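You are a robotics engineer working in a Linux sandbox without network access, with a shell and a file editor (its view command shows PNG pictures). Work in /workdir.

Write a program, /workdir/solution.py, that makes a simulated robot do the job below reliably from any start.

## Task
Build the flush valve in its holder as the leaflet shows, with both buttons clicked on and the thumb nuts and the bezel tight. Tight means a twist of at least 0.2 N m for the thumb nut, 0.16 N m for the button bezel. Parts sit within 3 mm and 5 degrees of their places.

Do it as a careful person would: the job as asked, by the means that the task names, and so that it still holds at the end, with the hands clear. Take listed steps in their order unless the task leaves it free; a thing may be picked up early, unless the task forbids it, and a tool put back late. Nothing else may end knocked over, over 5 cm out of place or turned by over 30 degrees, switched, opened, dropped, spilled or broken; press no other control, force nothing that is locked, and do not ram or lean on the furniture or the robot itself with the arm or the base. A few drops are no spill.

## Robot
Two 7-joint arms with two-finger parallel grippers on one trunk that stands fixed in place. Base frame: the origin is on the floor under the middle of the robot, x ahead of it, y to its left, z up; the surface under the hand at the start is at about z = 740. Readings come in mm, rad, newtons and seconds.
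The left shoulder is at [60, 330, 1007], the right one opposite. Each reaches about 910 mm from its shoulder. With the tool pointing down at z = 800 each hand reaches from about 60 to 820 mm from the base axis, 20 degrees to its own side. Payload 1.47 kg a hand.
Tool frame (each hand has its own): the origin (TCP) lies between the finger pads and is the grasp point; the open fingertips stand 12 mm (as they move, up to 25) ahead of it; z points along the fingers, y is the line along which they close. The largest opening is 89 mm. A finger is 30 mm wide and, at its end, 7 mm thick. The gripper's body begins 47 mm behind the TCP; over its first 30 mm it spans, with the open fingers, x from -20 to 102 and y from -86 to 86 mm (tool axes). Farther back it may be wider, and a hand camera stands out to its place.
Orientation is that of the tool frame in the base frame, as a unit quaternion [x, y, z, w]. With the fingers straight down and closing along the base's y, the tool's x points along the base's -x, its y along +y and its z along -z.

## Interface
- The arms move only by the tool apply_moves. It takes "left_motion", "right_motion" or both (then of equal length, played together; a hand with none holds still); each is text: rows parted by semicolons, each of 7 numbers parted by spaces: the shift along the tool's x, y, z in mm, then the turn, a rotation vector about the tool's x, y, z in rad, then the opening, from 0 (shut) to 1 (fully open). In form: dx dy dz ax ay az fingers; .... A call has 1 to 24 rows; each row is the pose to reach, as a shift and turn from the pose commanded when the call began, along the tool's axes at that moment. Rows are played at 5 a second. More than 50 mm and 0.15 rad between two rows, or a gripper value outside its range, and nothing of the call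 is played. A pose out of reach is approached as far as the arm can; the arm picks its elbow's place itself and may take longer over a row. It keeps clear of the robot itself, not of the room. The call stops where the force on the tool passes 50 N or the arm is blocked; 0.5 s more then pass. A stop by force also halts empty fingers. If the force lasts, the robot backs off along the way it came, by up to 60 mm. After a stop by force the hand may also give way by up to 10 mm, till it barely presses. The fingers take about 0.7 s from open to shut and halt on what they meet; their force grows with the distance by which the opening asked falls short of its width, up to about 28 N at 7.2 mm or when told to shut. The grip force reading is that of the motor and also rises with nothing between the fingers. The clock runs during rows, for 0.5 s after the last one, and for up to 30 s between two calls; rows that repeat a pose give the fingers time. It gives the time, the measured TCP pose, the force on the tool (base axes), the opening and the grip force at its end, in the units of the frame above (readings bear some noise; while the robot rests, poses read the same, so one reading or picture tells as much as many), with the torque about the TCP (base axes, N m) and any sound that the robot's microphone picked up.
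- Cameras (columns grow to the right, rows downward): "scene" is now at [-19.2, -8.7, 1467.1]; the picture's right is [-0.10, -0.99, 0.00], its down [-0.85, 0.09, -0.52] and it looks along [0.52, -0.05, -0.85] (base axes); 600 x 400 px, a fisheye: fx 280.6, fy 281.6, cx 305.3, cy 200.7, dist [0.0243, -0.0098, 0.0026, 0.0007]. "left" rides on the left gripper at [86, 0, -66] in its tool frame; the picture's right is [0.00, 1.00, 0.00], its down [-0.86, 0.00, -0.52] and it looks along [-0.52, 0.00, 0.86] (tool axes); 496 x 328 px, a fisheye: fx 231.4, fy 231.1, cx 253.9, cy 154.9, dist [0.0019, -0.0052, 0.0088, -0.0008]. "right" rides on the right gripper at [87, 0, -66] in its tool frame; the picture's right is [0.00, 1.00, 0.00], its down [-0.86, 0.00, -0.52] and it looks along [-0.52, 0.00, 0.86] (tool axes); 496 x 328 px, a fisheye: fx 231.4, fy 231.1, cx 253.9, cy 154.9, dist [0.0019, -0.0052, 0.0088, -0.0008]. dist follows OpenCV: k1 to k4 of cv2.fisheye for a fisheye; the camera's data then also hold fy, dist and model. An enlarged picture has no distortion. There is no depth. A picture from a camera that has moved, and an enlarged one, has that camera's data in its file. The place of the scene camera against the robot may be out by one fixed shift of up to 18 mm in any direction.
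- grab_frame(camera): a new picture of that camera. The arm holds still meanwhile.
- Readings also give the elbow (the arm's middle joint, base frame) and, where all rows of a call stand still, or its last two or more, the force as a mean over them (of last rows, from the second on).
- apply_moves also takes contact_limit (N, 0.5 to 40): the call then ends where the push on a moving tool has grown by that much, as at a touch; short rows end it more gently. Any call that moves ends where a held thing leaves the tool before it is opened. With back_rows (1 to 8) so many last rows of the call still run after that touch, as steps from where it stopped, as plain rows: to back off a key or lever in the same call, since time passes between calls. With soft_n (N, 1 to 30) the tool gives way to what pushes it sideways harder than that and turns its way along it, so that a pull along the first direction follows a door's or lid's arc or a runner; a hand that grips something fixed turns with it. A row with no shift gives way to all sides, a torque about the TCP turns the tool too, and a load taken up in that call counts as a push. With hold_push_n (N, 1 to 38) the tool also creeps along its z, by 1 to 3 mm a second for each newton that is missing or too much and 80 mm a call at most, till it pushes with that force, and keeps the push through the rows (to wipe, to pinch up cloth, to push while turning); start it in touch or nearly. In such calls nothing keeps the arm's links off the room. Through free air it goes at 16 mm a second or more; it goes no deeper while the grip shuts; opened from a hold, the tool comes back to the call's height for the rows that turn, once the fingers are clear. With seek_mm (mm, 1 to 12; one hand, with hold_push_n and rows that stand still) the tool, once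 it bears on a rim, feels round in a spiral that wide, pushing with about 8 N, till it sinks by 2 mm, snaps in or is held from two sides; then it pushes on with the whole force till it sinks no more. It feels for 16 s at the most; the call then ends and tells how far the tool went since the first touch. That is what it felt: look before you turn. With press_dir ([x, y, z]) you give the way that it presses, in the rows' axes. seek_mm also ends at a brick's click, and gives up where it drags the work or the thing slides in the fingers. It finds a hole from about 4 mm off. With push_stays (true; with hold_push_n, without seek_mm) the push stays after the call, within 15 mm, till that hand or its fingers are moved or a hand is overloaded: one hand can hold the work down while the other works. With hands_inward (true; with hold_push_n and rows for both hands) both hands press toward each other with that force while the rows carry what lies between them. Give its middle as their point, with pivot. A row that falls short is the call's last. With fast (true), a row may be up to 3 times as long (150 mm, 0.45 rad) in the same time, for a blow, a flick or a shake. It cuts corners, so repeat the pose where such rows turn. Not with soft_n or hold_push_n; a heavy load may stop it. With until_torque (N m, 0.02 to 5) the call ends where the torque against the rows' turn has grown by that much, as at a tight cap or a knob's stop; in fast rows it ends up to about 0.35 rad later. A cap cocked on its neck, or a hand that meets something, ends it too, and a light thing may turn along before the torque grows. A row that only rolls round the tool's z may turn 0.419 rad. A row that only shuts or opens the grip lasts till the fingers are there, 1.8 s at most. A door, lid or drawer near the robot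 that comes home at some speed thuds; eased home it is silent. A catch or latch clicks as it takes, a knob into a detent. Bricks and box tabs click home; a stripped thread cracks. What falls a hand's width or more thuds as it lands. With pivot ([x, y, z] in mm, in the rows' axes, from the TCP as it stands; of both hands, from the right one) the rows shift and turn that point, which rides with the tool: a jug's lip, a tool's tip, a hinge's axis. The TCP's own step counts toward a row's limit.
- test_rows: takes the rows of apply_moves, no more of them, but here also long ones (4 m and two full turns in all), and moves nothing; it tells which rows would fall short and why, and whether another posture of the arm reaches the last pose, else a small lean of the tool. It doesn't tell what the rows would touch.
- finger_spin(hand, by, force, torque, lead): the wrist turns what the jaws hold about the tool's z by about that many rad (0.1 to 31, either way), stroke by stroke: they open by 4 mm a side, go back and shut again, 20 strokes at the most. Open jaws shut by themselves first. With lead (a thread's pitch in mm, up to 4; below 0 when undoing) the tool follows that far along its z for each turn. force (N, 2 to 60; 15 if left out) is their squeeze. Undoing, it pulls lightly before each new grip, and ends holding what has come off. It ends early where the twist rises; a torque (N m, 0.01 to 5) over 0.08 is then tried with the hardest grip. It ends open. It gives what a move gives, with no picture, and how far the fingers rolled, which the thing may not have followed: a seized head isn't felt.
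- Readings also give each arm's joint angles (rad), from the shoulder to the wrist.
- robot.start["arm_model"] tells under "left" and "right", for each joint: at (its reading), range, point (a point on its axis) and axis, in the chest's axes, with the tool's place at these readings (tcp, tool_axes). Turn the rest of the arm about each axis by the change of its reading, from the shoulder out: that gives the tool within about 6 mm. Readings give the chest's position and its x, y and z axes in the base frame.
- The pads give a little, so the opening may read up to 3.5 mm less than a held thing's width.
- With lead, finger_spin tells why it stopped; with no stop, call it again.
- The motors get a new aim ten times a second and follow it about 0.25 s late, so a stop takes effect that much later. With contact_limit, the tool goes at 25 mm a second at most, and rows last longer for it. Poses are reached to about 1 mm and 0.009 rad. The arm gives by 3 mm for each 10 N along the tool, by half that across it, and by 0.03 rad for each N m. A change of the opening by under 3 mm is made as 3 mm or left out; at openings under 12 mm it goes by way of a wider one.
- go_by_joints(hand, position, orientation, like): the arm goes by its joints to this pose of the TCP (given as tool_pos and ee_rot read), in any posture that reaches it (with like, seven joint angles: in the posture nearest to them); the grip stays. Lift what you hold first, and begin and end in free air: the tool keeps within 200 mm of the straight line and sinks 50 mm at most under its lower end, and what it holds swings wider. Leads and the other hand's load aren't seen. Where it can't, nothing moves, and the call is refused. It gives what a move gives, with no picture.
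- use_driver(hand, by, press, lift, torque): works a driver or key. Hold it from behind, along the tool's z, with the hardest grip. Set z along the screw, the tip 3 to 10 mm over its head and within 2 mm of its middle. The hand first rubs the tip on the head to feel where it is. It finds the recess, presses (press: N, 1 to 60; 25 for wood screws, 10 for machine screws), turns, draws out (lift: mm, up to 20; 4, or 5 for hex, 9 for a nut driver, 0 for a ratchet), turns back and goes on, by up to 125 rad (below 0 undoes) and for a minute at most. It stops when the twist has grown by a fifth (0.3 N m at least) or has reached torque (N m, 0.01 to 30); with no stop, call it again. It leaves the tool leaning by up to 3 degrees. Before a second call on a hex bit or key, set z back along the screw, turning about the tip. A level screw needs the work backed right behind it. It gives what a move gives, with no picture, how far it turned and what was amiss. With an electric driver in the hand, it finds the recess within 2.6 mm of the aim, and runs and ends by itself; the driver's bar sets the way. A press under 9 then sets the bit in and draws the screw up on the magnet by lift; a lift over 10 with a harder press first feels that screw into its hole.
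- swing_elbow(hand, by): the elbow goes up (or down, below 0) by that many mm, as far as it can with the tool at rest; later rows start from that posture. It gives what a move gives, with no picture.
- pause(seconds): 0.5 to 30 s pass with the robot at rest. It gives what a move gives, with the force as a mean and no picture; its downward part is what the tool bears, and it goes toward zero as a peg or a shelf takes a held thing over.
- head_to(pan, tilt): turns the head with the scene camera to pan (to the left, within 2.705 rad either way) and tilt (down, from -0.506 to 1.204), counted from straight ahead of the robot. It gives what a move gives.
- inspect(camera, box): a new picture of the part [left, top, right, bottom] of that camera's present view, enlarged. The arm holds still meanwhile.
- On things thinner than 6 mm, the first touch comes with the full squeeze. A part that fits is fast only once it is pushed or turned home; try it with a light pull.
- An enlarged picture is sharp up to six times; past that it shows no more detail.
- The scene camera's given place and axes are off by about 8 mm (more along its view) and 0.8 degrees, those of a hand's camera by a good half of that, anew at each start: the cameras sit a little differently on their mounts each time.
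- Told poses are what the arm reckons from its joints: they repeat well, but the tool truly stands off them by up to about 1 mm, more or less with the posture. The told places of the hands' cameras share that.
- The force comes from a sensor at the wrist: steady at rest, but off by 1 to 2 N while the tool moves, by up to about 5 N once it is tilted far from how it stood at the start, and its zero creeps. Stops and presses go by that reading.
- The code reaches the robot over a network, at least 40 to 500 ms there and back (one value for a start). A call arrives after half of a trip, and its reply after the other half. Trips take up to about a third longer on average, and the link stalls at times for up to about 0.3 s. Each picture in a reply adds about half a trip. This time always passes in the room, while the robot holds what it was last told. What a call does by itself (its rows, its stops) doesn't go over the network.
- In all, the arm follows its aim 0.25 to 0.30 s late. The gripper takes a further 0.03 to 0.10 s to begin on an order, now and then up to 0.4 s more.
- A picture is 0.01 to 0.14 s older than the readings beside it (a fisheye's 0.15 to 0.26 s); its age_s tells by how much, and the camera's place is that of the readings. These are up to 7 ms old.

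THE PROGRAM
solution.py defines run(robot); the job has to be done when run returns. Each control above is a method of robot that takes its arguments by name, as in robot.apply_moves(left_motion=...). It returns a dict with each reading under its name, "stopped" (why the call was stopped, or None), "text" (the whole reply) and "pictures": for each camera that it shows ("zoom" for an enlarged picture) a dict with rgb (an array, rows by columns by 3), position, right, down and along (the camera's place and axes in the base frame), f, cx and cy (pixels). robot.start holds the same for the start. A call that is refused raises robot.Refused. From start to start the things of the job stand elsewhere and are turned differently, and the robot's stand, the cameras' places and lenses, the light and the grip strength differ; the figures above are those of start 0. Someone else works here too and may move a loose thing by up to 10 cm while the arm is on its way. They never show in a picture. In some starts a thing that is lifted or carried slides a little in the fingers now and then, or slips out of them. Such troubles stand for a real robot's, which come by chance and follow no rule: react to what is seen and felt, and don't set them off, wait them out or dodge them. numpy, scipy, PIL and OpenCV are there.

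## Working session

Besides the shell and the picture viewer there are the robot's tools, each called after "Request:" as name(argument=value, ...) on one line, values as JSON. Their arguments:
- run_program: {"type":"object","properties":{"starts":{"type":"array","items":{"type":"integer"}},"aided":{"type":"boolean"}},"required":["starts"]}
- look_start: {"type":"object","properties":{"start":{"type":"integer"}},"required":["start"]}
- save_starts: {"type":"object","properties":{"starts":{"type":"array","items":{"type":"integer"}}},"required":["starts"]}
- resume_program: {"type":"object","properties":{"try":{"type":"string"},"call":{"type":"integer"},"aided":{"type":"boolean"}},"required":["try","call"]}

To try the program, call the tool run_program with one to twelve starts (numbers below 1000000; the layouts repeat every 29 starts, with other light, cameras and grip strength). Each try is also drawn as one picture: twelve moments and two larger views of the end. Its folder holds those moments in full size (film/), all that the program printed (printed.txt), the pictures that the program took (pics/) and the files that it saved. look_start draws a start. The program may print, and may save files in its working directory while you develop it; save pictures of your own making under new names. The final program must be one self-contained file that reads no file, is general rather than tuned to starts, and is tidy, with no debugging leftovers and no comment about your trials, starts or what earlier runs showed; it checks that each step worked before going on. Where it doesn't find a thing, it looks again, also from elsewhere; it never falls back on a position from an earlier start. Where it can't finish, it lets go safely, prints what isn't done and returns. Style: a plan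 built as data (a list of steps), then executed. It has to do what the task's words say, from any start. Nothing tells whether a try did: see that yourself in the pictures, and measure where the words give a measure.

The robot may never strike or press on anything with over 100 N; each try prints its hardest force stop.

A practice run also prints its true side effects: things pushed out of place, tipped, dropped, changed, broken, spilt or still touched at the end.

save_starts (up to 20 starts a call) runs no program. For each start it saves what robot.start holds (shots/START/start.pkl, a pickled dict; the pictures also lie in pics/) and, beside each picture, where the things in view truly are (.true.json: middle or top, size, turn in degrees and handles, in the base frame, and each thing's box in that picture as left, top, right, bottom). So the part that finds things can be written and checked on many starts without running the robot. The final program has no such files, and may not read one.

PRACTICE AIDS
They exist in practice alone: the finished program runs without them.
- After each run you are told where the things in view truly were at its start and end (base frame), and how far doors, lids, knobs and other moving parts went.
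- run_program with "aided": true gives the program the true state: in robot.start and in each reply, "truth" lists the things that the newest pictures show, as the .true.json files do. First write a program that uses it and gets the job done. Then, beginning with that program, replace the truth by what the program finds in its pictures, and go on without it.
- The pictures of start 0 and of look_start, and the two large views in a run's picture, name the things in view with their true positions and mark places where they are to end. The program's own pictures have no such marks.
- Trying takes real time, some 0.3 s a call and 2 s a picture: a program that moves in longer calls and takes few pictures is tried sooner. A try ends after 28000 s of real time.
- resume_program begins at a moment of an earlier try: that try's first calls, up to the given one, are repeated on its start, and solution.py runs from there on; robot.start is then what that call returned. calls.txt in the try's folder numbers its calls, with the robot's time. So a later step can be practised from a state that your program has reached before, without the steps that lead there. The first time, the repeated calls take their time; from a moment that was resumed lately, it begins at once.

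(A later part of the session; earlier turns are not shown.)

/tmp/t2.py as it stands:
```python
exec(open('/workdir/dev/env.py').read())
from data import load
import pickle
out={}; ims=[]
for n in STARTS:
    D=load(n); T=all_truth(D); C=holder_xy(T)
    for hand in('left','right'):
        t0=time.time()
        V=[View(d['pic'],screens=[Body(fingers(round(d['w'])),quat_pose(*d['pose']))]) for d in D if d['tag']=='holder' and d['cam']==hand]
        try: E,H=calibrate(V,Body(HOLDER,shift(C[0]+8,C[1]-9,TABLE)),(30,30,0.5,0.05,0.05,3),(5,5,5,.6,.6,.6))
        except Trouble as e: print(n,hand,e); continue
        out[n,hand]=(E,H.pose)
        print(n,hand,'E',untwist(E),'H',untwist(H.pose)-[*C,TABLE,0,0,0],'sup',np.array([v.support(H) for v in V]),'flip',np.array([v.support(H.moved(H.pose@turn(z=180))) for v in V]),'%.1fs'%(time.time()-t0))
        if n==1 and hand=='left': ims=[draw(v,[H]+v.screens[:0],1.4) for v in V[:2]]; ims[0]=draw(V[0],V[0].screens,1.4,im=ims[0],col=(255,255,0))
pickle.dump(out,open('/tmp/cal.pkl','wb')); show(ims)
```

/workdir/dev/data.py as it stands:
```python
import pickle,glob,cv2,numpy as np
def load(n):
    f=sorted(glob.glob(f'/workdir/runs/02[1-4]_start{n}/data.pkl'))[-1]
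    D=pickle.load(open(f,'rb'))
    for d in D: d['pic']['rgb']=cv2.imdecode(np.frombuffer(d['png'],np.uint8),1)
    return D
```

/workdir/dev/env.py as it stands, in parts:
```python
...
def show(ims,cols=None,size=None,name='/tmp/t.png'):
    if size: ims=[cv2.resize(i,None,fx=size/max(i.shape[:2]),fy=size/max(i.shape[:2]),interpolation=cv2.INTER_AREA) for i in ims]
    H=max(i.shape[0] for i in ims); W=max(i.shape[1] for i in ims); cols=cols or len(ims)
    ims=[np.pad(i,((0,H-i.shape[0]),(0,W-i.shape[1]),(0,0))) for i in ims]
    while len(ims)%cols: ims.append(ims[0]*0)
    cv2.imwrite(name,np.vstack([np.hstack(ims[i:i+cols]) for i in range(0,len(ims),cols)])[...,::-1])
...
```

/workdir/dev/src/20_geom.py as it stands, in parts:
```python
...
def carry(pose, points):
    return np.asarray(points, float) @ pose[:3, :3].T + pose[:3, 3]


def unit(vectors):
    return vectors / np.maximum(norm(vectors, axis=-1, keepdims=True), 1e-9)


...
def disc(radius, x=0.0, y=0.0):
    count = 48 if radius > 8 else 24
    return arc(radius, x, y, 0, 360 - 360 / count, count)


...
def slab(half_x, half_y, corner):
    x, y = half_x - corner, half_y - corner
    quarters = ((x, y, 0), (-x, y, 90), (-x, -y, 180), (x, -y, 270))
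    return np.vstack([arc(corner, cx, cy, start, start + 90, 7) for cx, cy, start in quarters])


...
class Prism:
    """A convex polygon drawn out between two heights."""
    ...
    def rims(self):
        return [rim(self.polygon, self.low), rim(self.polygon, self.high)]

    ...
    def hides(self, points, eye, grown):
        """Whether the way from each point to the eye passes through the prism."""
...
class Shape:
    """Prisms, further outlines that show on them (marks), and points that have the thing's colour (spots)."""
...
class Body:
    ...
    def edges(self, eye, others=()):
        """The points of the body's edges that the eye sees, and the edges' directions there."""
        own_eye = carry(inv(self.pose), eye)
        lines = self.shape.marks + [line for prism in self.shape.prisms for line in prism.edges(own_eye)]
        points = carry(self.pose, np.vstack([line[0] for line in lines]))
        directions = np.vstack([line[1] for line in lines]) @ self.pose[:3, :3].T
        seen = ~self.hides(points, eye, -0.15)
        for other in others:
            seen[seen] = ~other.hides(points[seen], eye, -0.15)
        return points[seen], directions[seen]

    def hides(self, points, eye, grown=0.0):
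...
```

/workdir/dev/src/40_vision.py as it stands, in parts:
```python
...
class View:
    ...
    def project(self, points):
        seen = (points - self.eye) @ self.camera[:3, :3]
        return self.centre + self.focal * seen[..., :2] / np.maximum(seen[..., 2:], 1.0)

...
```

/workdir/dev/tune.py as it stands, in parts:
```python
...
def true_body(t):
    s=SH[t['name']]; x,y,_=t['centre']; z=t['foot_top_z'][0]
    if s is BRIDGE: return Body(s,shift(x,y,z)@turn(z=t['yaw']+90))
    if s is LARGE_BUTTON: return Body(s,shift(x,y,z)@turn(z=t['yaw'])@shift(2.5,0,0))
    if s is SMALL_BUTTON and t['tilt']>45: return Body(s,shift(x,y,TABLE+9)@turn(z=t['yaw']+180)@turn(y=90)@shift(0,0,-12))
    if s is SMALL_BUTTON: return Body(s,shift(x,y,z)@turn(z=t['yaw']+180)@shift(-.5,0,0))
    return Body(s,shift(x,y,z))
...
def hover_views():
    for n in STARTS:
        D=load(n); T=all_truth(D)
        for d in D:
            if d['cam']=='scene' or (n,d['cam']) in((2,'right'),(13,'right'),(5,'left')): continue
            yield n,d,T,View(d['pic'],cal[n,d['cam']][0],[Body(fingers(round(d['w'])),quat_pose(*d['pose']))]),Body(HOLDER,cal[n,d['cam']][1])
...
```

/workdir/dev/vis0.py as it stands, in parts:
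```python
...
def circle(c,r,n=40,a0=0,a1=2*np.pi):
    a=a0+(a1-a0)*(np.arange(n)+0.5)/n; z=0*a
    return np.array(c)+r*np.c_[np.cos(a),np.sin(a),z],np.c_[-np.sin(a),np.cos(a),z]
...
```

View /tmp/lay.png

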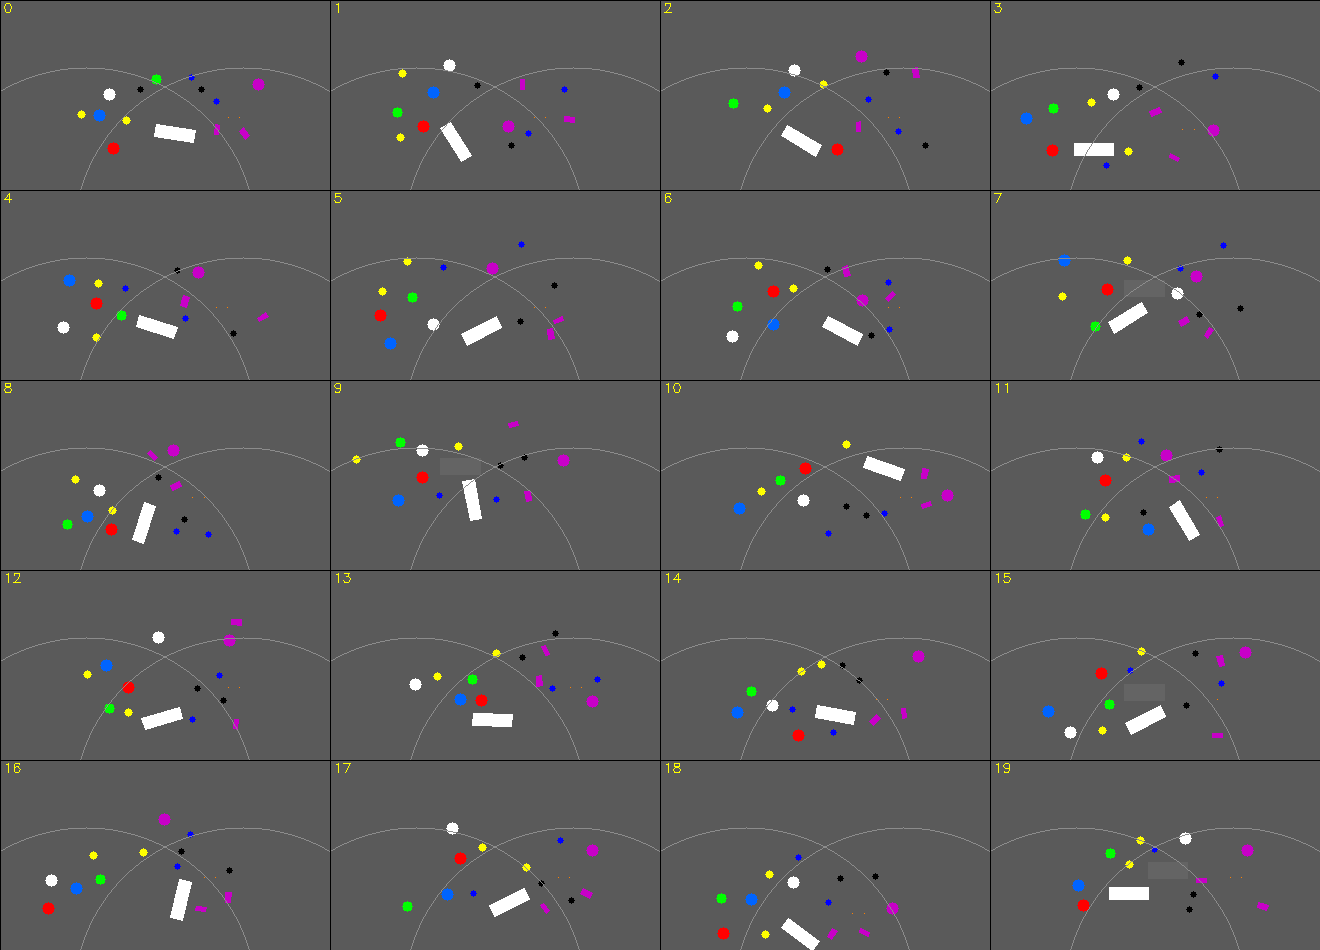

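View /tmp/t.png

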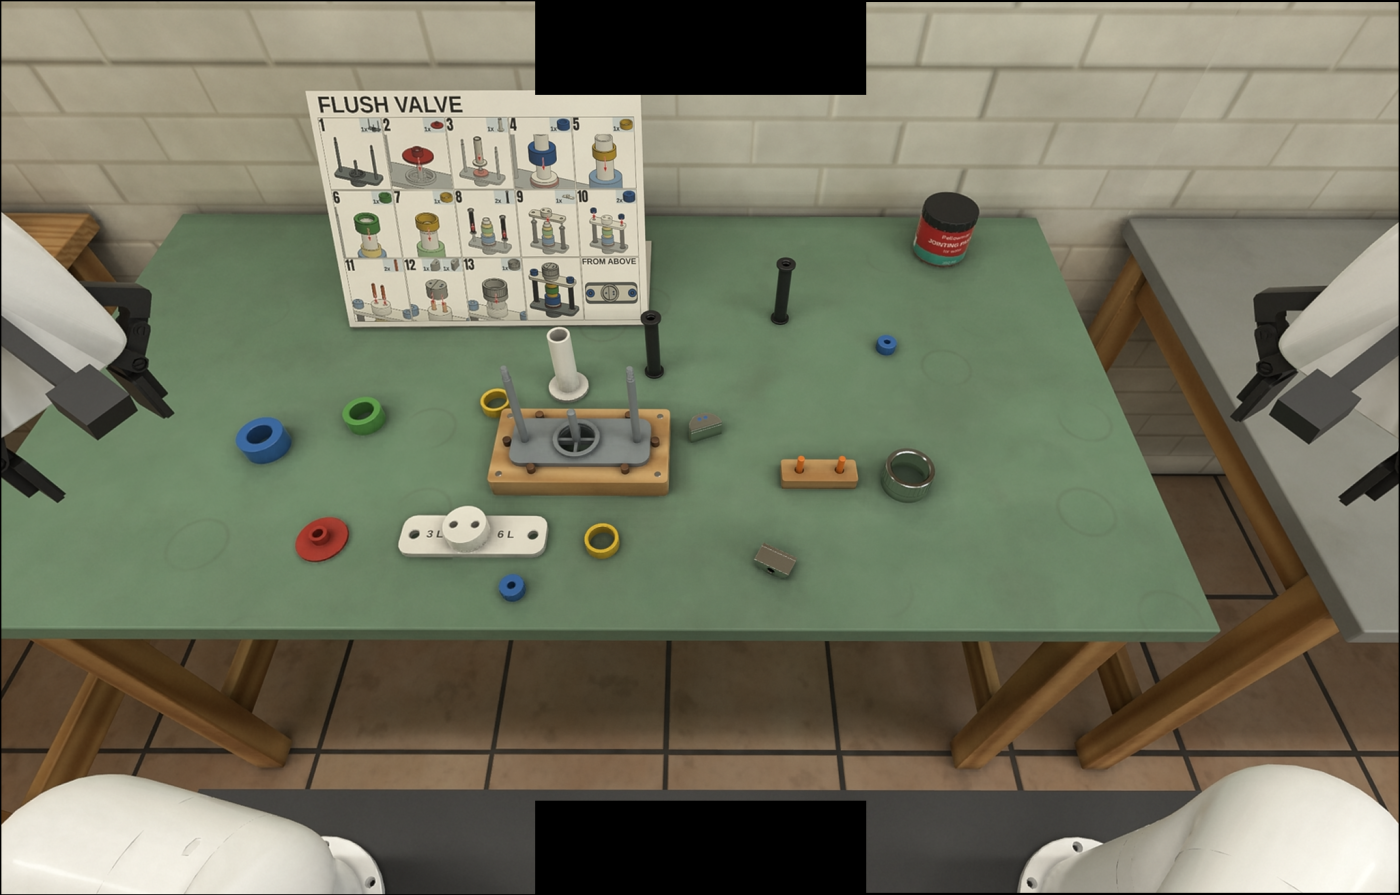

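```bash
cd /workdir; cat > dev/src/30_shapes.py <<'E'

# ---------------------------------------------------------------- the things

def ring_spots(radius, z, x=0.0):
    return rim(disc(radius, x), z, most=12)[0]


def ring(name, colour, outer, bore, height):
    return Shape(name, [Prism(disc(outer), 0, height)], [rim(disc(bore), height - 0.7)], colour,
                 ring_spots((outer + bore) / 2, height))


def button(name, flat, dots):
    """The origin is the socket, x points away from the flat side."""
    half = np.degrees(np.arccos((12 - flat) / 21))
    outline = arc(21, -12, 0, -half, half, 25)
    marks = [rim(outline, 19.5), rim(disc(4.2), 0)] + [rim(disc(2.6, *dot), 24) for dot in dots]
    inside = 0.6 * outline + 0.4 * outline.mean(0)
    return Shape(name, [Prism(outline, 0, 24)], marks, 'chrome', rim(inside, 24, most=12)[0], period=360)


VALVE_Y, COLUMN_Y, ROD_Y = 5.0, 67.0, 12.0
ENDS = (1, -1)

BLOCK = Shape('holder',
              [Prism(slab(56, 105, 6), 0, 27.7)]
              + [Prism(disc(5, x, y), 28.5, 37) for end in ENDS
                 for x, y in ((39.8, 55 * end), (-39.8, 55 * end), (0, 88.8 * end))],
              [rim(disc(3.5, 44 * side, 93 * end), 28.6) for side in ENDS for end in ENDS])
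SEAT = Shape('valve seat', [Prism(disc(27.4, 0, VALVE_Y), 36, 41.5), Prism(disc(5.1, 0, VALVE_Y), 42, 87.7)],
             [rim(disc(22.1, 0, VALVE_Y), 41)])
BASE = Shape('valve base',
             [Prism(slab(34, 83, 14), 28, 35.6), *SEAT.prisms]
             + [Prism(disc(radius, 0, COLUMN_Y * end), low, high) for end in ENDS
                for radius, low, high in ((4.85, 36, 146), (4.0, 146, 160))], SEAT.marks)
HOLDER = Shape('holder', BLOCK.prisms + BASE.prisms, BLOCK.marks + BASE.marks, 'wood',
               rim(slab(49, 99, 12), 28, most=20)[0], period=180)
RACK = Shape('rod rack', [Prism(slab(16, 45, 4), 0, 18)], [], 'wood', rim(slab(11, 39, 4), 18, most=12)[0], period=180)

SEAL = Shape('valve seal', [Prism(disc(28.4), 0, 4), Prism(disc(9.7), 4, 16)], [rim(disc(5.6), 15.3)],
             'red', ring_spots(21, 4))
TUBE = Shape('overflow tube', [Prism(disc(26), 0.6, 6), Prism(disc(14), 6, 98)], [rim(disc(10.55), 97.3)],
             'white', np.vstack([ring_spots(20, 6), [[0, 0, z] for z in (30, 45, 60, 75)]]))
LARGE_FLOAT = ring('large float', 'blue', 26.8, 14.8, 26)
SMALL_FLOAT = ring('small float', 'green', 22.8, 14.8, 22)
COLLAR = ring('float collar', 'yellow', 18.85, 14.75, 15)
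NUT = ring('thumb nut', 'blue', 12.7, 4.45, 15)
SPACER = Shape('column spacer', [Prism(disc(13), 0, 4), Prism(disc(8.8), 4, 96), Prism(disc(13), 96, 100)],
               [rim(disc(6.1), 99.5)], 'black', np.array([[0.0, 0.0, z] for z in range(4, 100, 10)]))
BRIDGE = Shape('valve bridge', [Prism(slab(25, 82, 16), 0, 9), Prism(disc(23.9, 0, VALVE_Y), 9, 31)],
               [rim(disc(radius, 0, y), z) for end in ENDS
                for radius, y, z in ((5.6, COLUMN_Y * end, 8.4), (4.35, VALVE_Y + ROD_Y * end, 30.4))],
               'white', rim(slab(17, 76, 12), 9, most=16)[0], period=360)
ROD = Shape('push rod', [Prism(disc(4), 0, 38)], [], 'orange', np.array([[0.0, 0.0, z] for z in range(18, 39, 4)]))
LARGE_BUTTON = button('large flush button', 14, [(1, 4.3), (1, -4.3)])
SMALL_BUTTON = button('small flush button', 8, [(0.5, 0)])
BEZEL = Shape('button bezel', [Prism(disc(28), 0, 12), Prism(disc(28.3), 12, 33)], [rim(disc(22.5), 32.4)],
              'chrome', ring_spots(25.3, 33))
E
python /tmp/t2.py | cut -c1-200; python dev/tune.py 2>&1 | cut -c1-150
```

```text
1 left E [-0.78  2.31 -0.62 -0.17  0.42  0.27] H [-0.78  0.23 -0.02  0.08  0.05 -0.09] sup [0.89 0.86 0.85] flip [0.8  0.78 0.77] 0.5s
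1 right E [ 1.01 -6.57 -2.74 -0.05  0.66  0.45] H [ 0.22 -0.68  0.01 -0.    0.01 -0.  ] sup [0.88 0.88 0.84] flip [0.81 0.76 0.75] 0.4s
2 left E [ 0.36  3.   -8.93 -0.02 -0.16 -0.11] H [-0.34 -0.51 -0.09  0.   -0.02 -0.25] sup [0.88 0.88 0.86] flip [0.78 0.78 0.78] 0.5s
2 right E [ 0.14 -1.65  3.39  0.31 -0.08 -0.03] H [-3.96 -4.8   0.04 -0.   -0.   -0.14] sup [0.88 0.87 0.88] flip [0.8  0.79 0.8 ] 0.5s
3 left E [ 0.73  5.    1.68 -0.12  0.19  0.12] H [-0.2  -0.36 -0.01 -0.01 -0.    0.28] sup [0.86 0.85 0.83] flip [0.78 0.76 0.75] 0.5s
3 right E [ 4.74 -0.47  8.39  0.02  0.14  0.02] H [ 0.03 -0.01  0.07  0.03  0.    0.26] sup [0.9  0.91 0.85] flip [0.81 0.78 0.76] 0.5s
5 left E [-0.38 -4.66  7.61 -0.63  0.01  0.02] H [-1.04 -0.3   0.09 -0.    0.01  0.24] sup [0.92 0.94 0.93] flip [0.83 0.84 0.83] 0.4s
5 right E [ 3.8   3.87 -5.93  0.78  0.06 -0.11] H [-0.88  0.28 -0.07  0.02  0.09  0.05] sup [0.89 0.92 0.87] flip [0.8  0.79 0.78] 0.4s
7 left E [ 0.5  -1.25 -2.3   0.28  0.13  0.07] H [ 0.27  0.17 -0.01  0.1  -0.03  0.43] sup [0.86 0.86 0.85] flip [0.79 0.76 0.76] 0.5s
7 right E [ 0.05 -2.61 -3.95 -0.03  0.04 -0.11] H [ 0.9  -1.05 -0.02  0.05 -0.02 -0.01] sup [0.88 0.88 0.85] flip [0.79 0.76 0.75] 0.5s
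9 left E [-4.85  2.18  0.56 -0.38 -0.37 -0.18] H [ 0.57 -0.55 -0.01 -0.05 -0.06 -0.63] sup [0.88 0.86 0.85] flip [0.81 0.79 0.76] 0.5s
9 right E [ 2.09 -2.58  2.1   0.21 -0.28 -0.2 ] H [ 0.15 -0.43  0.03 -0.02 -0.12  0.3 ] sup [0.85 0.77 0.83] flip [0.8  0.69 0.78] 0.5s
10 left E [  3.59  -0.58 -10.94  -0.22   0.57   0.22] H [-0.11 -0.74 -0.09 -0.06  0.01  0.09] sup [0.87 0.87 0.85] flip [0.79 0.77 0.77] 0.6s
10 right E [ 0.87  1.2  -7.64  0.07 -0.16 -0.12] H [-0.8  -0.29 -0.07 -0.05  0.06 -0.02] sup [0.87 0.87 0.86] flip [0.78 0.76 0.76] 0.5s
12 left E [-0.8   1.29 -4.79 -0.09  0.06  0.02] H [ 0.24 -1.15 -0.05 -0.04 -0.07 -0.44] sup [0.86 0.88 0.86] flip [0.77 0.79 0.78] 0.6s
12 right E [ 2.69 -1.84  5.17 -0.09  0.13  0.02] H [ 0.08 -0.3   0.06  0.01 -0.02  0.37] sup [0.85 0.86 0.85] flip [0.79 0.77 0.76] 0.5s
13 left E [  0.26   0.44 -14.32  -0.06  -0.03   0.05] H [ 0.23 -0.1  -0.13 -0.   -0.06  0.01] sup [0.89 0.87 0.86] flip [0.82 0.78 0.77] 0.5s
13 right E [-0.08 -0.06  0.7   0.24 -0.61 -0.36] H [ 2.12  1.02  0.01  0.   -0.   -0.25] sup [0.91 0.91 0.92] flip [0.82 0.83 0.84] 0.5s
16 left E [-0.67 -5.9  -4.39  0.08  0.34  0.23] H [ 0.2   0.19 -0.01  0.04 -0.02 -0.22] sup [0.87 0.84 0.83] flip [0.79 0.77 0.74] 0.4s
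16 right E [-0.75  0.09 -1.25 -0.36 -0.4   0.03] H [ 0.07  0.16 -0.01  0.05 -0.02  0.15] sup [0.87 0.89 0.84] flip [0.79 0.79 0.76] 0.5s
17 left E [-3.15 -1.84 -3.21  0.1  -0.33 -0.09] H [ 0.09  0.33 -0.02  0.01  0.   -0.14] sup [0.88 0.87 0.85] flip [0.8  0.79 0.74] 0.5s
17 right E [-2.16  1.92 -1.32  0.17  0.02  0.07] H [-0.15 -0.07 -0.02  0.04  0.02 -0.41] sup [0.88 0.89 0.87] flip [0.8  0.77 0.77] 0.5s
18 left E [ -2.08  -0.2  -11.53   0.16  -0.22  -0.07] H [ 0.35 -0.08 -0.1   0.01 -0.01 -0.15] sup [0.88 0.89 0.88] flip [0.8  0.78 0.77] 0.4s
18 right E [ 0.81 -1.19  0.81  0.17  0.2   0.11] H [ 0.25  0.07  0.01  0.04 -0.01  0.18] sup [0.9  0.89 0.88] flip [0.81 0.79 0.77] 0.4s
holder n=63 err(radial,tang,yaw,sup) mean [0. 0. 0. 0.] sd [0. 0. 0. 0.] minsup 0.00
   mark0     n  748 dr -0.07 dz -0.01  far -0.05(sd 0.23 cl 1.00) near -0.07(sd 0.27 cl 1.00)
   mark1     n  753 dr -0.09 dz +0.06  far -0.05(sd 0.21 cl 1.00) near -0.10(sd 0.29 cl 1.00)
   mark2     n  684 dr -0.08 dz +0.03  far -0.03(sd 0.26 cl 1.00) near -0.08(sd 0.23 cl 1.00)
   mark3     n  683 dr -0.06 dz +0.05  far -0.04(sd 0.32 cl 1.00) near -0.06(sd 0.33 cl 1.00)
   p0 low    n 1070 dr +0.03 dz +0.22  far +0.05(sd 0.05 cl 1.00) near +0.00(sd 0.10 cl 0.99)
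   p0 top    n 3865 dr +0.02 dz -0.05  far +0.01(sd 0.09 cl 1.00) near +0.02(sd 0.12 cl 0.99)
   p0 side   n  696 dr -0.07 dz -0.00  far -0.09(sd 0.24 cl 0.97) near -0.04(sd 0.12 cl 1.00)
   p1 low    n  323 dr +0.04 dz +0.23  far +0.16(sd 0.32 cl 0.97) near -0.03(sd 0.14 cl 0.97)
   p1 top    n  750 dr -0.12 dz +0.28  far +0.03(sd 0.46 cl 1.00) near -0.29(sd 0.44 cl 1.00)
   p1 side   n  243 dr +0.19 dz +0.00  far +0.24(sd 0.30 cl 1.00) near +0.15(sd 0.38 cl 0.98)
   p2 low    n  289 dr -0.08 dz +0.09  far -0.08(sd 0.23 cl 0.99) near -0.10(sd 0.13 cl 1.00)
   p2 top    n  756 dr +0.02 dz +0.02  far +0.01(sd 0.15 cl 1.00) near +0.05(sd 1.00 cl 1.00)
   p2 side   n  251 dr +0.01 dz +0.00  far -0.02(sd 0.20 cl 0.98) near +0.02(sd 0.15 cl 1.00)
   p3 low    n  247 dr +0.02 dz +0.24  far +0.10(sd 0.16 cl 1.00) near -0.05(sd 0.13 cl 1.00)
   p3 top    n  670 dr +0.02 dz -0.04  far +0.01(sd 0.12 cl 1.00) near +0.00(sd 0.89 cl 1.00)
   p3 side   n  218 dr +0.03 dz -0.00  far +0.05(sd 0.12 cl 1.00) near +0.01(sd 0.11 cl 1.00)
   p4 low    n  329 dr +0.07 dz +0.24  far +0.19(sd 0.24 cl 1.00) near +0.01(sd 0.14 cl 0.98)
   p4 top    n  741 dr -0.14 dz +0.21  far -0.03(sd 0.32 cl 1.00) near -0.27(sd 0.69 cl 0.99)
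   p4 side   n  243 dr +0.15 dz +0.00  far +0.17(sd 0.25 cl 1.00) near +0.13(sd 0.22 cl 1.00)
   p5 low    n  290 dr -0.07 dz +0.14  far -0.03(sd 0.10 cl 0.98) near -0.11(sd 0.11 cl 1.00)
   p5 top    n  756 dr -0.01 dz +0.03  far -0.01(sd 0.16 cl 1.00) near +0.02(sd 1.08 cl 1.00)
   p5 side   n  251 dr +0.04 dz +0.00  far +0.03(sd 0.14 cl 1.00) near +0.02(sd 0.16 cl 1.00)
   p6 low    n  280 dr +0.01 dz +0.27  far +0.05(sd 0.25 cl 1.00) near -0.05(sd 0.14 cl 0.99)
   p6 top    n  681 dr +0.02 dz -0.06  far -0.01(sd 0.13 cl 1.00) near +0.03(sd 1.30 cl 1.00)
   p6 side   n  228 dr +0.01 dz -0.00  far +0.02(sd 0.17 cl 1.00) near -0.01(sd 0.18 cl 1.00)
   p7 low    n 1384 dr -0.21 dz -0.87  far -0.06(sd 0.11 cl 1.00) near -0.10(sd 0.34 cl 0.89)
   p7 top    n 3788 dr -0.07 dz +0.06  far -0.05(sd 0.14 cl 1.00) near -0.07(sd 0.13 cl 1.00)
   p7 side   n  124 dr -0.37 dz -0.00  far -0.40(sd 0.18 cl 1.00) near -0.25(sd 0.21 cl 1.00)
   p8 low    n 1228 dr -0.05 dz +3.67  far +0.19(sd 0.33 cl 1.00) near -0.70(sd 0.62 cl 1.00)
   p8 top    n 2559 dr +0.27 dz -0.37  far +0.14(sd 0.27 cl 0.99) near +0.36(sd 0.23 cl 1.00)
   p8 side   n  124 dr +0.09 dz +0.00  far +0.14(sd 0.30 cl 1.00) near +0.06(sd 0.33 cl 1.00)
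   p9 low    n  429 dr +0.24 dz -1.59  far +0.09(sd 0.49 cl 0.95) near +0.49(sd 0.95 cl 0.97)
   p9 top    n  750 dr -0.14 dz +0.41  far -0.07(sd 0.33 cl 0.96) near -0.27(sd 0.16 cl 0.98)
   p9 side   n 1385 dr +0.07 dz -0.00  far +0.07(sd 0.23 cl 0.98) near +0.10(sd 0.21 cl 0.99)
   p10 low   n  428 dr -0.01 dz +0.07  far -0.07(sd 0.20 cl 0.99) near -0.03(sd 0.13 cl 0.99)
   p10 top   n  511 dr -0.22 dz -0.17  far -0.28(sd 0.33 cl 0.98) near -0.05(sd 0.27 cl 0.99)
   p10 side  n 2007 dr -0.00 dz +0.00  far +0.00(sd 0.14 cl 0.99) near -0.00(sd 0.21 cl 0.98)
   p11 low   n  415 dr +0.24 dz -0.60  far +0.30(sd 0.45 cl 0.97) near +0.52(sd 0.26 cl 0.97)
   p11 top   n  678 dr +0.05 dz -0.16  far -0.03(sd 0.19 cl 0.98) near +0.18(sd 0.23 cl 0.94)
   p11 side  n  353 dr -0.02 dz +0.00  far -0.05(sd 0.12 cl 0.98) near -0.01(sd 0.17 cl 0.99)
   p12 low   n  428 dr -0.03 dz +0.06  far -0.06(sd 0.14 cl 0.98) near -0.06(sd 0.11 cl 0.97)
   p12 top   n  512 dr -0.23 dz -0.14  far -0.24(sd 0.37 cl 0.98) near -0.09(sd 0.33 cl 0.99)
   p12 side  n 2005 dr -0.03 dz +0.00  far -0.03(sd 0.13 cl 0.99) near -0.03(sd 0.15 cl 0.98)
   p13 low   n  410 dr +0.20 dz -0.65  far +0.26(sd 0.58 cl 1.00) near +0.48(sd 0.27 cl 0.98)
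   p13 top   n  658 dr +0.04 dz -0.17  far -0.03(sd 0.17 cl 0.99) near +0.17(sd 0.27 cl 0.92)
   p13 side  n  354 dr -0.02 dz -0.00  far -0.06(sd 0.12 cl 1.00) near -0.00(sd 0.15 cl 0.99)
column spacer n=22 err(radial,tang,yaw,sup) mean [-0.19 -0.18  1.12  0.86] sd [0.55 0.5  6.09 0.06] minsup 0.76
   p0 low    n  204 dr -0.01 dz +0.51  far +0.09(sd 0.24 cl 1.00) near -0.11(sd 0.15 cl 1.00)
   p0 top    n  297 dr +0.28 dz -1.57  far +0.05(sd 0.16 cl 1.00) near +0.52(sd 0.35 cl 1.00)
   p0 side   n   42 dr +0.10 dz -0.00  far +0.09(sd 0.29 cl 1.00) near +0.13(sd 0.18 cl 1.00)
   p1 low    n  133 dr +0.08 dz +0.04  far -0.08(sd 0.85 cl 1.00) near +0.08(sd 0.20 cl 0.93)
   p1 side   n  478 dr -0.01 dz +0.00  far +0.01(sd 0.12 cl 1.00) near -0.04(sd 0.16 cl 1.00)
   p2 low    n  216 dr -0.12 dz +0.67  far +0.03(sd 0.08 cl 1.00) near -0.28(sd 0.16 cl 0.81)
   p2 top    n  437 dr +0.05 dz -0.29  far -0.03(sd 0.11 cl 1.00) near +0.11(sd 0.55 cl 1.00)
   p2 side   n   42 dr -0.04 dz -0.00  far -0.03(sd 0.14 cl 1.00) near -0.06(sd 0.15 cl 1.00)
overflow tube n=11 err(radial,tang,yaw,sup) mean [ 0.12  0.2  -2.    0.86] sd [0.63 0.76 4.09 0.05] minsup 0.79
   p0 low    n  186 dr -0.13 dz +2.93  far +0.06(sd 0.15 cl 1.00) near -0.50(sd 0.49 cl 1.00)
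   p0 top    n  332 dr +0.03 dz -0.64  far -0.07(sd 0.12 cl 1.00) near +0.14(sd 0.15 cl 1.00)
   p0 side   n   22 dr -0.06 dz +0.00  far -0.04(sd 0.05 cl 1.00) near -0.11(sd 0.15 cl 1.00)
   p1 low    n  108 dr -0.02 dz -0.12  near -0.00(sd 0.44 cl 0.95)
   p1 top    n  231 dr -0.12 dz +0.21  far -0.04(sd 0.11 cl 0.99) near -0.22(sd 0.33 cl 1.00)
   p1 side   n  352 dr +0.01 dz -0.00  far -0.02(sd 0.23 cl 0.96) near +0.03(sd 0.15 cl 0.98)
float collar n=22 err(radial,tang,yaw,sup) mean [-0.04  0.24 -0.04  0.93] sd [0.45 0.68 2.97 0.04] minsup 0.85
   p0 low    n  287 dr -0.17 dz -0.08  far -0.02(sd 0.12 cl 1.00) near -0.21(sd 0.23 cl 0.98)
   p0 top    n  638 dr +0.02 dz -0.20  far -0.03(sd 0.08 cl 1.00) near +0.06(sd 0.12 cl 1.00)
   p0 side   n  132 dr -0.04 dz +0.00  far -0.00(sd 0.10 cl 1.00) near -0.11(sd 0.18 cl 1.00)
large float n=11 err(radial,tang,yaw,sup) mean [-0.08  0.17  4.22  0.92] sd [0.58 0.57 5.67 0.07] minsup 0.79
   p0 low    n  199 dr +0.03 dz -0.15  far -0.36(sd 0.69 cl 1.00) near +0.04(sd 0.19 cl 0.97)
   p0 top    n  462 dr -0.13 dz -0.04  far -0.13(sd 0.20 cl 1.00) near -0.11(sd 0.18 cl 1.00)
   p0 side   n  132 dr -0.25 dz +0.00  far -0.24(sd 0.32 cl 1.00) near -0.46(sd 0.60 cl 1.00)
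small float n=11 err(radial,tang,yaw,sup) mean [0.02 0.17 2.13 0.9 ] sd [0.64 0.69 3.39 0.05] minsup 0.83
   p0 low    n  170 dr -0.08 dz -0.56  far -0.61(sd 0.59 cl 1.00) near -0.00(sd 0.29 cl 0.96)
   p0 top    n  385 dr -0.11 dz -0.02  far -0.13(sd 0.15 cl 1.00) near -0.10(sd 0.14 cl 1.00)
   p0 side   n  110 dr -0.24 dz -0.00  far -0.16(sd 0.19 cl 1.00) near -0.43(sd 0.45 cl 1.00)
valve seal n=10 err(radial,tang,yaw,sup) mean [-0.21  0.2  -3.55  0.96] sd [0.46 0.57 7.93 0.01] minsup 0.94
   p0 low    n  195 dr -0.00 dz -0.02  far +0.09(sd 0.14 cl 1.00) near -0.01(sd 0.13 cl 1.00)
   p0 top    n  440 dr -0.14 dz +0.53  far +0.03(sd 0.09 cl 1.00) near -0.30(sd 0.27 cl 1.00)
   p0 side   n   20 dr -0.00 dz +0.00  far -0.00(sd 0.07 cl 1.00) near -0.00(sd 0.20 cl 1.00)
   p1 low    n   76 dr +0.10 dz -0.08  near +0.11(sd 0.14 cl 0.99)
   p1 top    n  150 dr -0.05 dz -0.49  far -0.19(sd 0.19 cl 1.00) near +0.05(sd 0.19 cl 1.00)
   p1 side   n   60 dr -0.38 dz -0.00  far -0.29(sd 0.37 cl 1.00) near -0.47(sd 0.29 cl 1.00)
valve bridge n=12 err(radial,tang,yaw,sup) mean [ 0.06 -0.05  0.06  0.85] sd [0.55 0.68 0.48 0.08] minsup 0.74
   p0 low    n  293 dr -0.11 dz +0.21  far +0.13(sd 0.25 cl 1.00) near -0.25(sd 0.35 cl 0.99)
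   p0 top    n  708 dr +0.05 dz -0.04  far +0.02(sd 0.16 cl 1.00) near +0.07(sd 0.15 cl 1.00)
   p0 side   n   48 dr +0.23 dz -0.00  far +0.19(sd 0.27 cl 1.00)
   p1 low    n  199 dr -0.00 dz +0.07  far -0.36(sd 0.68 cl 1.00) near +0.01(sd 0.37 cl 0.92)
   p1 top    n  444 dr -0.05 dz +0.06  far -0.03(sd 0.09 cl 0.96) near -0.06(sd 0.11 cl 0.99)
   p1 side   n  120 dr -0.06 dz +0.00  far -0.09(sd 0.29 cl 1.00) near -0.06(sd 0.42 cl 1.00)
small flush button n=10 err(radial,tang,yaw,sup) mean [0.07 0.15 0.22 0.83] sd [0.45 0.54 0.32 0.1 ] minsup 0.71
   mark0     n  106 dr -0.02 dz -0.02  near +0.03(sd 0.08 cl 1.00)
   mark1     n   61 dr -0.39 dz +0.14  far -0.32(sd 0.15 cl 1.00) near -0.04(sd 0.13 cl 1.00)
   p0 low    n  176 dr +0.31 dz +0.16  far -0.06(sd 0.78 cl 0.96) near -0.07(sd 0.41 cl 1.00)
   p0 top    n  160 dr -1.66 dz -0.05  far -0.12(sd 0.29 cl 0.98) near -0.34(sd 0.37 cl 1.00)
   p0 side   n  126 dr -0.13 dz +0.00  near -0.11(sd 0.21 cl 1.00)
   mark2     n   48 dr +0.79 dz +0.01  far +0.02(sd 0.30 cl 0.88) near -0.04(sd 0.16 cl 0.92)
thumb nut n=19 err(radial,tang,yaw,sup) mean [-0.36  0.24 -3.22  0.91] sd [0.57 0.54 9.22 0.07] minsup 0.71
   p0 low    n  175 dr +0.06 dz -0.39  far -0.36(sd 0.33 cl 1.00) near +0.13(sd 0.30 cl 0.98)
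   p0 top    n  361 dr -0.01 dz +0.18  far +0.03(sd 0.18 cl 1.00) near -0.02(sd 0.20 cl 1.00)
   p0 side   n  114 dr -0.22 dz +0.00  far -0.19(sd 0.32 cl 1.00) near -0.30(sd 0.33 cl 1.00)
large flush button n=10 err(radial,tang,yaw,sup) mean [ 0.   -0.18  0.    0.67] sd [0.99 0.6  2.02 0.11] minsup 0.51
   mark0     n  133 dr -0.55 dz +0.60  near -0.62(sd 0.64 cl 0.99)
   mark2     n  120 dr -0.27 dz -0.14  far -0.27(sd 0.57 cl 1.00) near -0.26(sd 0.60 cl 1.00)
   mark3     n  120 dr -0.18 dz -0.82  far -0.44(sd 0.45 cl 1.00) near -0.05(sd 0.44 cl 1.00)
   p0 low    n  133 dr -0.11 dz -0.07  near -0.09(sd 0.73 cl 0.88)
   p0 top    n  270 dr -0.20 dz -0.37  far -0.36(sd 0.50 cl 0.97) near -0.15(sd 0.36 cl 1.00)
   p0 side   n  145 dr -0.19 dz +0.00  far -0.27(sd 0.70 cl 0.98) near -0.17(sd 0.32 cl 0.99)
push rod n=40 err(radial,tang,yaw,sup) mean [-0.3  -0.   22.1   0.76] sd [ 0.89  1.05 17.98  0.25] minsup 0.02
   p0 top    n  480 dr -0.04 dz -0.01  far -0.07(sd 0.27 cl 0.96) near -0.04(sd 0.36 cl 0.99)
   p0 side   n  480 dr -0.07 dz -0.00  far -0.06(sd 0.24 cl 0.98) near -0.06(sd 0.21 cl 0.97)
rod rack n=20 err(radial,tang,yaw,sup) mean [-0.04 -0.07  0.09  0.79] sd [0.5  0.56 0.22 0.09] minsup 0.68
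   p0 low    n  530 dr -0.52 dz +1.47  near -0.81(sd 0.32 cl 0.94)
   p0 top    n 1180 dr -0.05 dz -0.23  far -0.11(sd 0.10 cl 1.00) near -0.01(sd 0.06 cl 1.00)
   p0 side   n  160 dr -0.29 dz -0.00  far -0.21(sd 0.28 cl 0.99) near -0.26(sd 0.25 cl 0.98)
button bezel n=10 err(radial,tang,yaw,sup) mean [-0.03  0.07 -4.02  0.8 ] sd [0.64 0.4  8.45 0.08] minsup 0.68
   p0 low    n  151 dr +0.21 dz +0.02  near +0.18(sd 0.25 cl 0.98)
   p1 low    n  164 dr -0.22 dz -0.21  far -0.58(sd 0.61 cl 1.00) near -0.16(sd 0.78 cl 0.97)
   p1 top    n  440 dr -0.15 dz +0.37  far -0.06(sd 0.24 cl 1.00) near -0.15(sd 0.34 cl 1.00)
   p1 side   n   90 dr -0.33 dz -0.00  far -0.24(sd 0.32 cl 1.00) near -0.58(sd 0.51 cl 1.00)
```

```bash
cd /workdir; python - <<'E'
import re
p='dev/src/20_geom.py'; s=open(p).read()
s=s.replace("""        seen = ~self.hides(points, eye, -0.15)
""","""        seen = ~self.hides(points + 1.2 * unit(eye - points), eye, -0.15)
""")
open(p,'w').write(s)
E
cat > /tmp/t4.py <<'E'
exec(open('/workdir/dev/tune.py').read().split("if __name__")[0])
ims=[]
for n,d,T,v,H in hover_views():
    if d['tag']!='large flush button': continue
    b=[true_body(t) for t in T if t['name']==d['tag']][0]; f=fit(v,b)
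    # rectify top plane
    g=np.stack(np.meshgrid(np.arange(-22,18,.125),np.arange(-26,26,.125)),-1); P=np.concatenate([g,np.full(g.shape[:2]+(1,),24.)],-1)
    px=v.project(carry(f.pose,P.reshape(-1,3))).reshape(*g.shape[:2],2)
    im=cv2.remap(v.rgb,np.float32(px),None,cv2.INTER_CUBIC); im=np.uint8(np.clip(im*1.5,0,255))
    for pts,_ in LARGE_BUTTON.marks[2:]+[LARGE_BUTTON.prisms[0].rims[1]]:
        for x,y,_ in pts: cv2.circle(im,(int((x+22)*8),int((y+26)*8)),1,(255,0,255),-1)
    ims.append(im)
show(ims[:4])
E
python /tmp/t4.py
```

```text
(no output)
```

View /tmp/t.png

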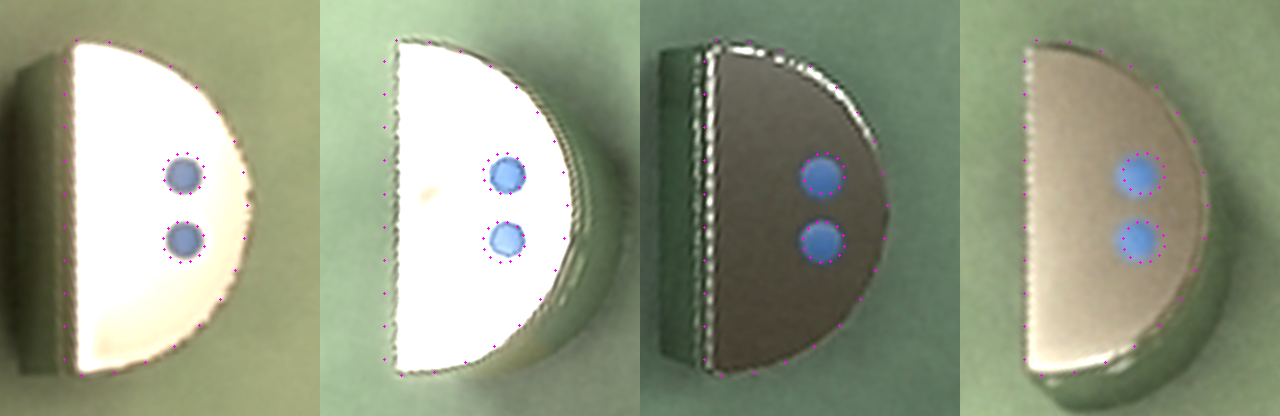

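```bash
cd /workdir; python - <<'E'
p='dev/src/30_shapes.py'; s=open(p).read()
s=s.replace("[rim(disc(2.6, *dot), 24) for dot in dots]","[rim(disc(2.4, 0, y), 24) for y in dots]")
s=s.replace("button('large flush button', 14, [(1, 4.3), (1, -4.3)])","button('large flush button', 13.7, (4, -4))")
s=s.replace("button('small flush button', 8, [(0.5, 0)])","button('small flush button', 7.7, (0,))")
s=s.replace("rim(disc(4.2), 0)","rim(disc(4.0), 0)")
s=s.replace("Prism(disc(27.4, 0, VALVE_Y), 36, 41.5)","Prism(disc(27.6, 0, VALVE_Y), 36, 41.3)")
s=s.replace("'blue', 26.8","'blue', 26.7").replace("'green', 22.8","'green', 22.7").replace("Prism(disc(28.3), 12, 33)","Prism(disc(28.2), 12, 33)")
open(p,'w').write(s)
E
python dev/tune.py 'large flush button' 'small flush button' 'float collar' 'thumb nut' 'valve bridge' 'button bezel' 'overflow tube' 'column spacer' 'valve seal' 2>&1 | grep -E "n=|mark|button|p0 top" | cut -c1-150
```

```text
large flush button n=10 err(radial,tang,yaw,sup) mean [-0.16  0.02  0.52  0.74] sd [0.78 0.52 1.09 0.11] minsup 0.58
   mark0     n  134 dr -0.32 dz +0.34  near -0.42(sd 0.77 cl 0.98)
   mark2     n  120 dr -0.07 dz +0.20  far -0.02(sd 0.11 cl 1.00) near -0.09(sd 0.15 cl 1.00)
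   mark3     n  120 dr -0.05 dz +0.21  far -0.02(sd 0.09 cl 1.00) near -0.10(sd 0.16 cl 1.00)
   p0 top    n  270 dr -0.18 dz -0.02  far -0.27(sd 0.47 cl 1.00) near -0.20(sd 0.47 cl 1.00)
small flush button n=10 err(radial,tang,yaw,sup) mean [0.15 0.17 0.23 0.84] sd [0.47 0.54 0.32 0.11] minsup 0.65
   mark0     n  106 dr +0.12 dz -0.04  near +0.06(sd 0.11 cl 1.00)
   mark1     n   62 dr -0.34 dz +0.08  far -0.26(sd 0.30 cl 1.00) near -0.06(sd 0.13 cl 1.00)
   p0 top    n  160 dr -1.72 dz -0.03  far -0.14(sd 0.31 cl 0.96) near -0.35(sd 0.32 cl 1.00)
   mark2     n   48 dr +0.17 dz -0.00  far -0.03(sd 0.15 cl 0.85) near -0.03(sd 0.14 cl 0.96)
float collar n=22 err(radial,tang,yaw,sup) mean [-0.06  0.23  4.41  0.95] sd [0.45 0.67 4.31 0.03] minsup 0.90
   mark0     n  506 dr +0.01 dz -0.13  far -0.02(sd 0.08 cl 1.00) near +0.04(sd 0.08 cl 1.00)
   p0 top    n  638 dr +0.02 dz -0.12  far -0.01(sd 0.07 cl 1.00) near +0.05(sd 0.11 cl 1.00)
thumb nut n=19 err(radial,tang,yaw,sup) mean [-0.31  0.29  0.3   0.92] sd [ 0.55  0.58 14.32  0.04] minsup 0.83
   mark0     n  228 dr -0.08 dz +0.05  far -0.04(sd 0.22 cl 1.00) near -0.10(sd 0.16 cl 1.00)
   p0 top    n  361 dr -0.03 dz +0.20  far +0.00(sd 0.27 cl 1.00) near -0.04(sd 0.20 cl 1.00)
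valve bridge n=12 err(radial,tang,yaw,sup) mean [ 0.04 -0.05  0.06  0.88] sd [0.54 0.67 0.47 0.06] minsup 0.80
   mark0     n  144 dr +0.07 dz -0.21  far +0.01(sd 0.08 cl 1.00) near +0.13(sd 0.09 cl 1.00)
   mark1     n  144 dr +0.01 dz -0.13  far -0.02(sd 0.08 cl 1.00) near +0.03(sd 0.07 cl 1.00)
   mark2     n  144 dr +0.08 dz -0.25  far +0.01(sd 0.08 cl 1.00) near +0.15(sd 0.12 cl 1.00)
   mark3     n  144 dr +0.01 dz -0.13  far -0.02(sd 0.08 cl 1.00) near +0.05(sd 0.09 cl 1.00)
   p0 top    n  708 dr +0.03 dz +0.04  far +0.03(sd 0.15 cl 1.00) near +0.05(sd 0.16 cl 1.00)
button bezel n=10 err(radial,tang,yaw,sup) mean [-0.12  0.04 -3.71  0.76] sd [0.52 0.45 4.99 0.06] minsup 0.66
   mark0     n  350 dr +0.15 dz -0.13  far +0.10(sd 0.59 cl 1.00) near +0.23(sd 0.25 cl 1.00)
   p0 top    n  129 dr -0.13 dz -0.19  near -0.11(sd 0.82 cl 0.97)
overflow tube n=11 err(radial,tang,yaw,sup) mean [ 0.14  0.2  -0.34  0.87] sd [0.61 0.76 3.64 0.04] minsup 0.81
   mark0     n  176 dr +0.02 dz +0.10  far +0.04(sd 0.09 cl 1.00) near -0.01(sd 0.09 cl 1.00)
   p0 top    n  333 dr +0.03 dz -0.70  far -0.08(sd 0.12 cl 1.00) near +0.14(sd 0.17 cl 1.00)
column spacer n=22 err(radial,tang,yaw,sup) mean [-0.16 -0.17  1.46  0.84] sd [ 0.58  0.51 12.09  0.06] minsup 0.73
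   mark0     n  264 dr +0.18 dz +0.79  far +0.38(sd 0.67 cl 1.00) near -0.10(sd 0.33 cl 1.00)
   p0 top    n  293 dr +0.29 dz -1.72  far +0.05(sd 0.16 cl 1.00) near +0.59(sd 0.32 cl 1.00)
valve seal n=10 err(radial,tang,yaw,sup) mean [-0.21  0.21 -3.29  0.97] sd [0.47 0.56 7.29 0.01] minsup 0.94
   mark0     n  120 dr +0.03 dz -0.01  far +0.02(sd 0.10 cl 1.00) near +0.05(sd 0.18 cl 1.00)
   p0 top    n  440 dr -0.14 dz +0.54  far +0.03(sd 0.09 cl 1.00) near -0.31(sd 0.28 cl 1.00)
```

```bash
cd /workdir; grep -l "hold_push_n\|press(" dev/e*.py; sed -n 1,40p dev/e9.py | cut -c1-220; echo; cat runs/013_start0/printed.txt | cut -c1-230 | head -24; grep -h "heard\|twist" runs/01[6-9]*/printed.txt | cut -c1-420 | head -6
```

```text
dev/e10.py
dev/e11.py
dev/e12.py
dev/e14.py
dev/e7.py
dev/e8.py
def run(robot):
    b=B(robot); b.learn(); L,Rr=H(b,'left'),H(b,'right')
    A=np.array([596,0.])
    for Hh,xy,yaw,AX in ((L,(683,101),180,[596,62.]),(Rr,(683,-153),-90,[596,-72.])):
        z=Hh.pick(xy,828,26,yaw,safe=1020,name='spacer'); off=z-740
        Hh.to([*AX,1020],135*Hh.sg); Hh.fine(np.array([*AX,904+off])); Hh.push(132,5); Hh.show('in'); print('   bottom z',Hh.p[2]-off)
        Hh.jaws(38); Hh.up(1020)
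        if Hh is L: L.to([330,400,1100],90)
    c=np.array([496,-42])+5*np.array([np.sin(np.radians(9)),np.cos(np.radians(9))])
    z=Rr.pick(c,752,48,-99,safe=1000,name='bridge',gap=10); off=z-740
    Rr.to([*A,1000],-90); Rr.fine(np.array([*A,904+off])); Rr.snap('bridge_above',rad=100); Rr.push(34,5); Rr.show('in'); print('   bottom z',Rr.p[2]-off)
    Rr.jaws(62); Rr.up(1000); Rr.snap('bridge_done',[595,0,870],110);truth(b,'bridge','spacer','tube','base')
    z=Rr.pick((631,-218),743,26,-90,safe=980,name='nut'); off=z-740
    AX=[596,-72]
    Rr.to([*AX,980],-135); Rr.fine(np.array([*AX,904+off])); Rr.snap('nut_above',rad=40); Rr.push(12,4,step=1); Rr.show('in'); print('   bottom z',Rr.p[2]-off)
    for i in range(8):
        r=b.call('finger_spin',hand='right',by=12.56,lead=1.25,torque=0.3); Rr.show('spin'); print('   bottom z',Rr.p[2]-off)
        Rr.snap(f'nut{i}',rad=40); truth(b,'nut')
        if 'twist' in r['text'] and i>2: break

start t 36.5 [594.6   0.  861.8] rv [  0.     0.15 134.97] F [0.4, 0.4, 0.2] T [-0.06, 0.05, -0.01] w 20.0 gf 27.8  ['1.91 times; it has an f, cx and cy of its own']
touch t 39.6 [594.9  -0.1 858.5] rv [  0.     0.15 134.97] F [0.8, 0.2, 0.6] T [-0.06, 0.09, 0.01] w 20.0 gf 27.1 stopped in row 7 ( []
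4 t 42.4 [595.6  -0.1 857.4] rv [  0.     0.15 134.97] F [-0.7, 0.5, 4.2] T [-0.05, 0.05, 0.01] w 20.0 gf 27.6  []
8 t 45.1 [595.8  -0.4 856.1] rv [ -0.44  -0.15 134.97] F [-0.8, 0.0, 7.1] T [-0.04, -0.04, -0.01] w 20.0 gf 27.6  []
12 t 47.9 [595.5  -0.5 854. ] rv [ -0.73  -0.29 134.97] F [-1.2, 0.5, 11.1] T [0.01, -0.03, -0.01] w 20.0 gf 27.4  []
16 t 50.7 [595.5  -0.2 851.4] rv [ -1.17  -0.15 134.97] F [-0.9, 0.2, 15.6] T [-0.02, 0.01, -0.01] w 20.0 gf 28.5  []
20 t 53.5 [595.4  -0.4 841. ] rv [ -1.31  -0.15 134.97] F [0.3, -0.2, 15.5] T [0.01, 0.02, 0.0] w 20.0 gf 28.5  []
25 t 56.2 [595.4  -0.3 814.4] rv [ -1.31  -0.15 134.97] F [-0.4, -0.1, 15.5] T [0.04, -0.03, 0.0] w 20.0 gf 27.8  []
   TRUTH [('valve seal', [596.0, 0.0, 791.0], -177.0, 1, [783.0, 800.0])]
spin t 828.6 [595.3  61.6 912.6] rv [ 0.   -0.75 81.24] F [0.1, -0.1, 0.2] T [0.01, 0.0, 0.0] w 39.2 gf 0.0 the twist at the wrist rose to the torque asked for ['fingers rolled: 5.603', 'strokes: 4']
the twist at the wrist rose to the torque asked for 87.13189387321472
twist t 830.7 [596.   61.4 912.4] rv [ 0.   -0.75 79.77] F [1.0, -0.3, 0.1] T [0.02, 0.0, 0.3] w 25.2 gf 27.9  []
twist t 831.7 [596.1  61.5 912.4] rv [ 0.12 -0.74 77.41] F [0.5, -0.4, 0.4] T [0.05, 0.0, 0.34] w 25.2 gf 27.6  []
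34 t 914.5 [594.2 -11.9 955.4] rv [  1.53  -1.15 -89.99] F [-3.2, -1.6, 33.2] T [-0.09, 0.16, -0.02] w 0.0 gf 22.0  ['heard: snap']
```

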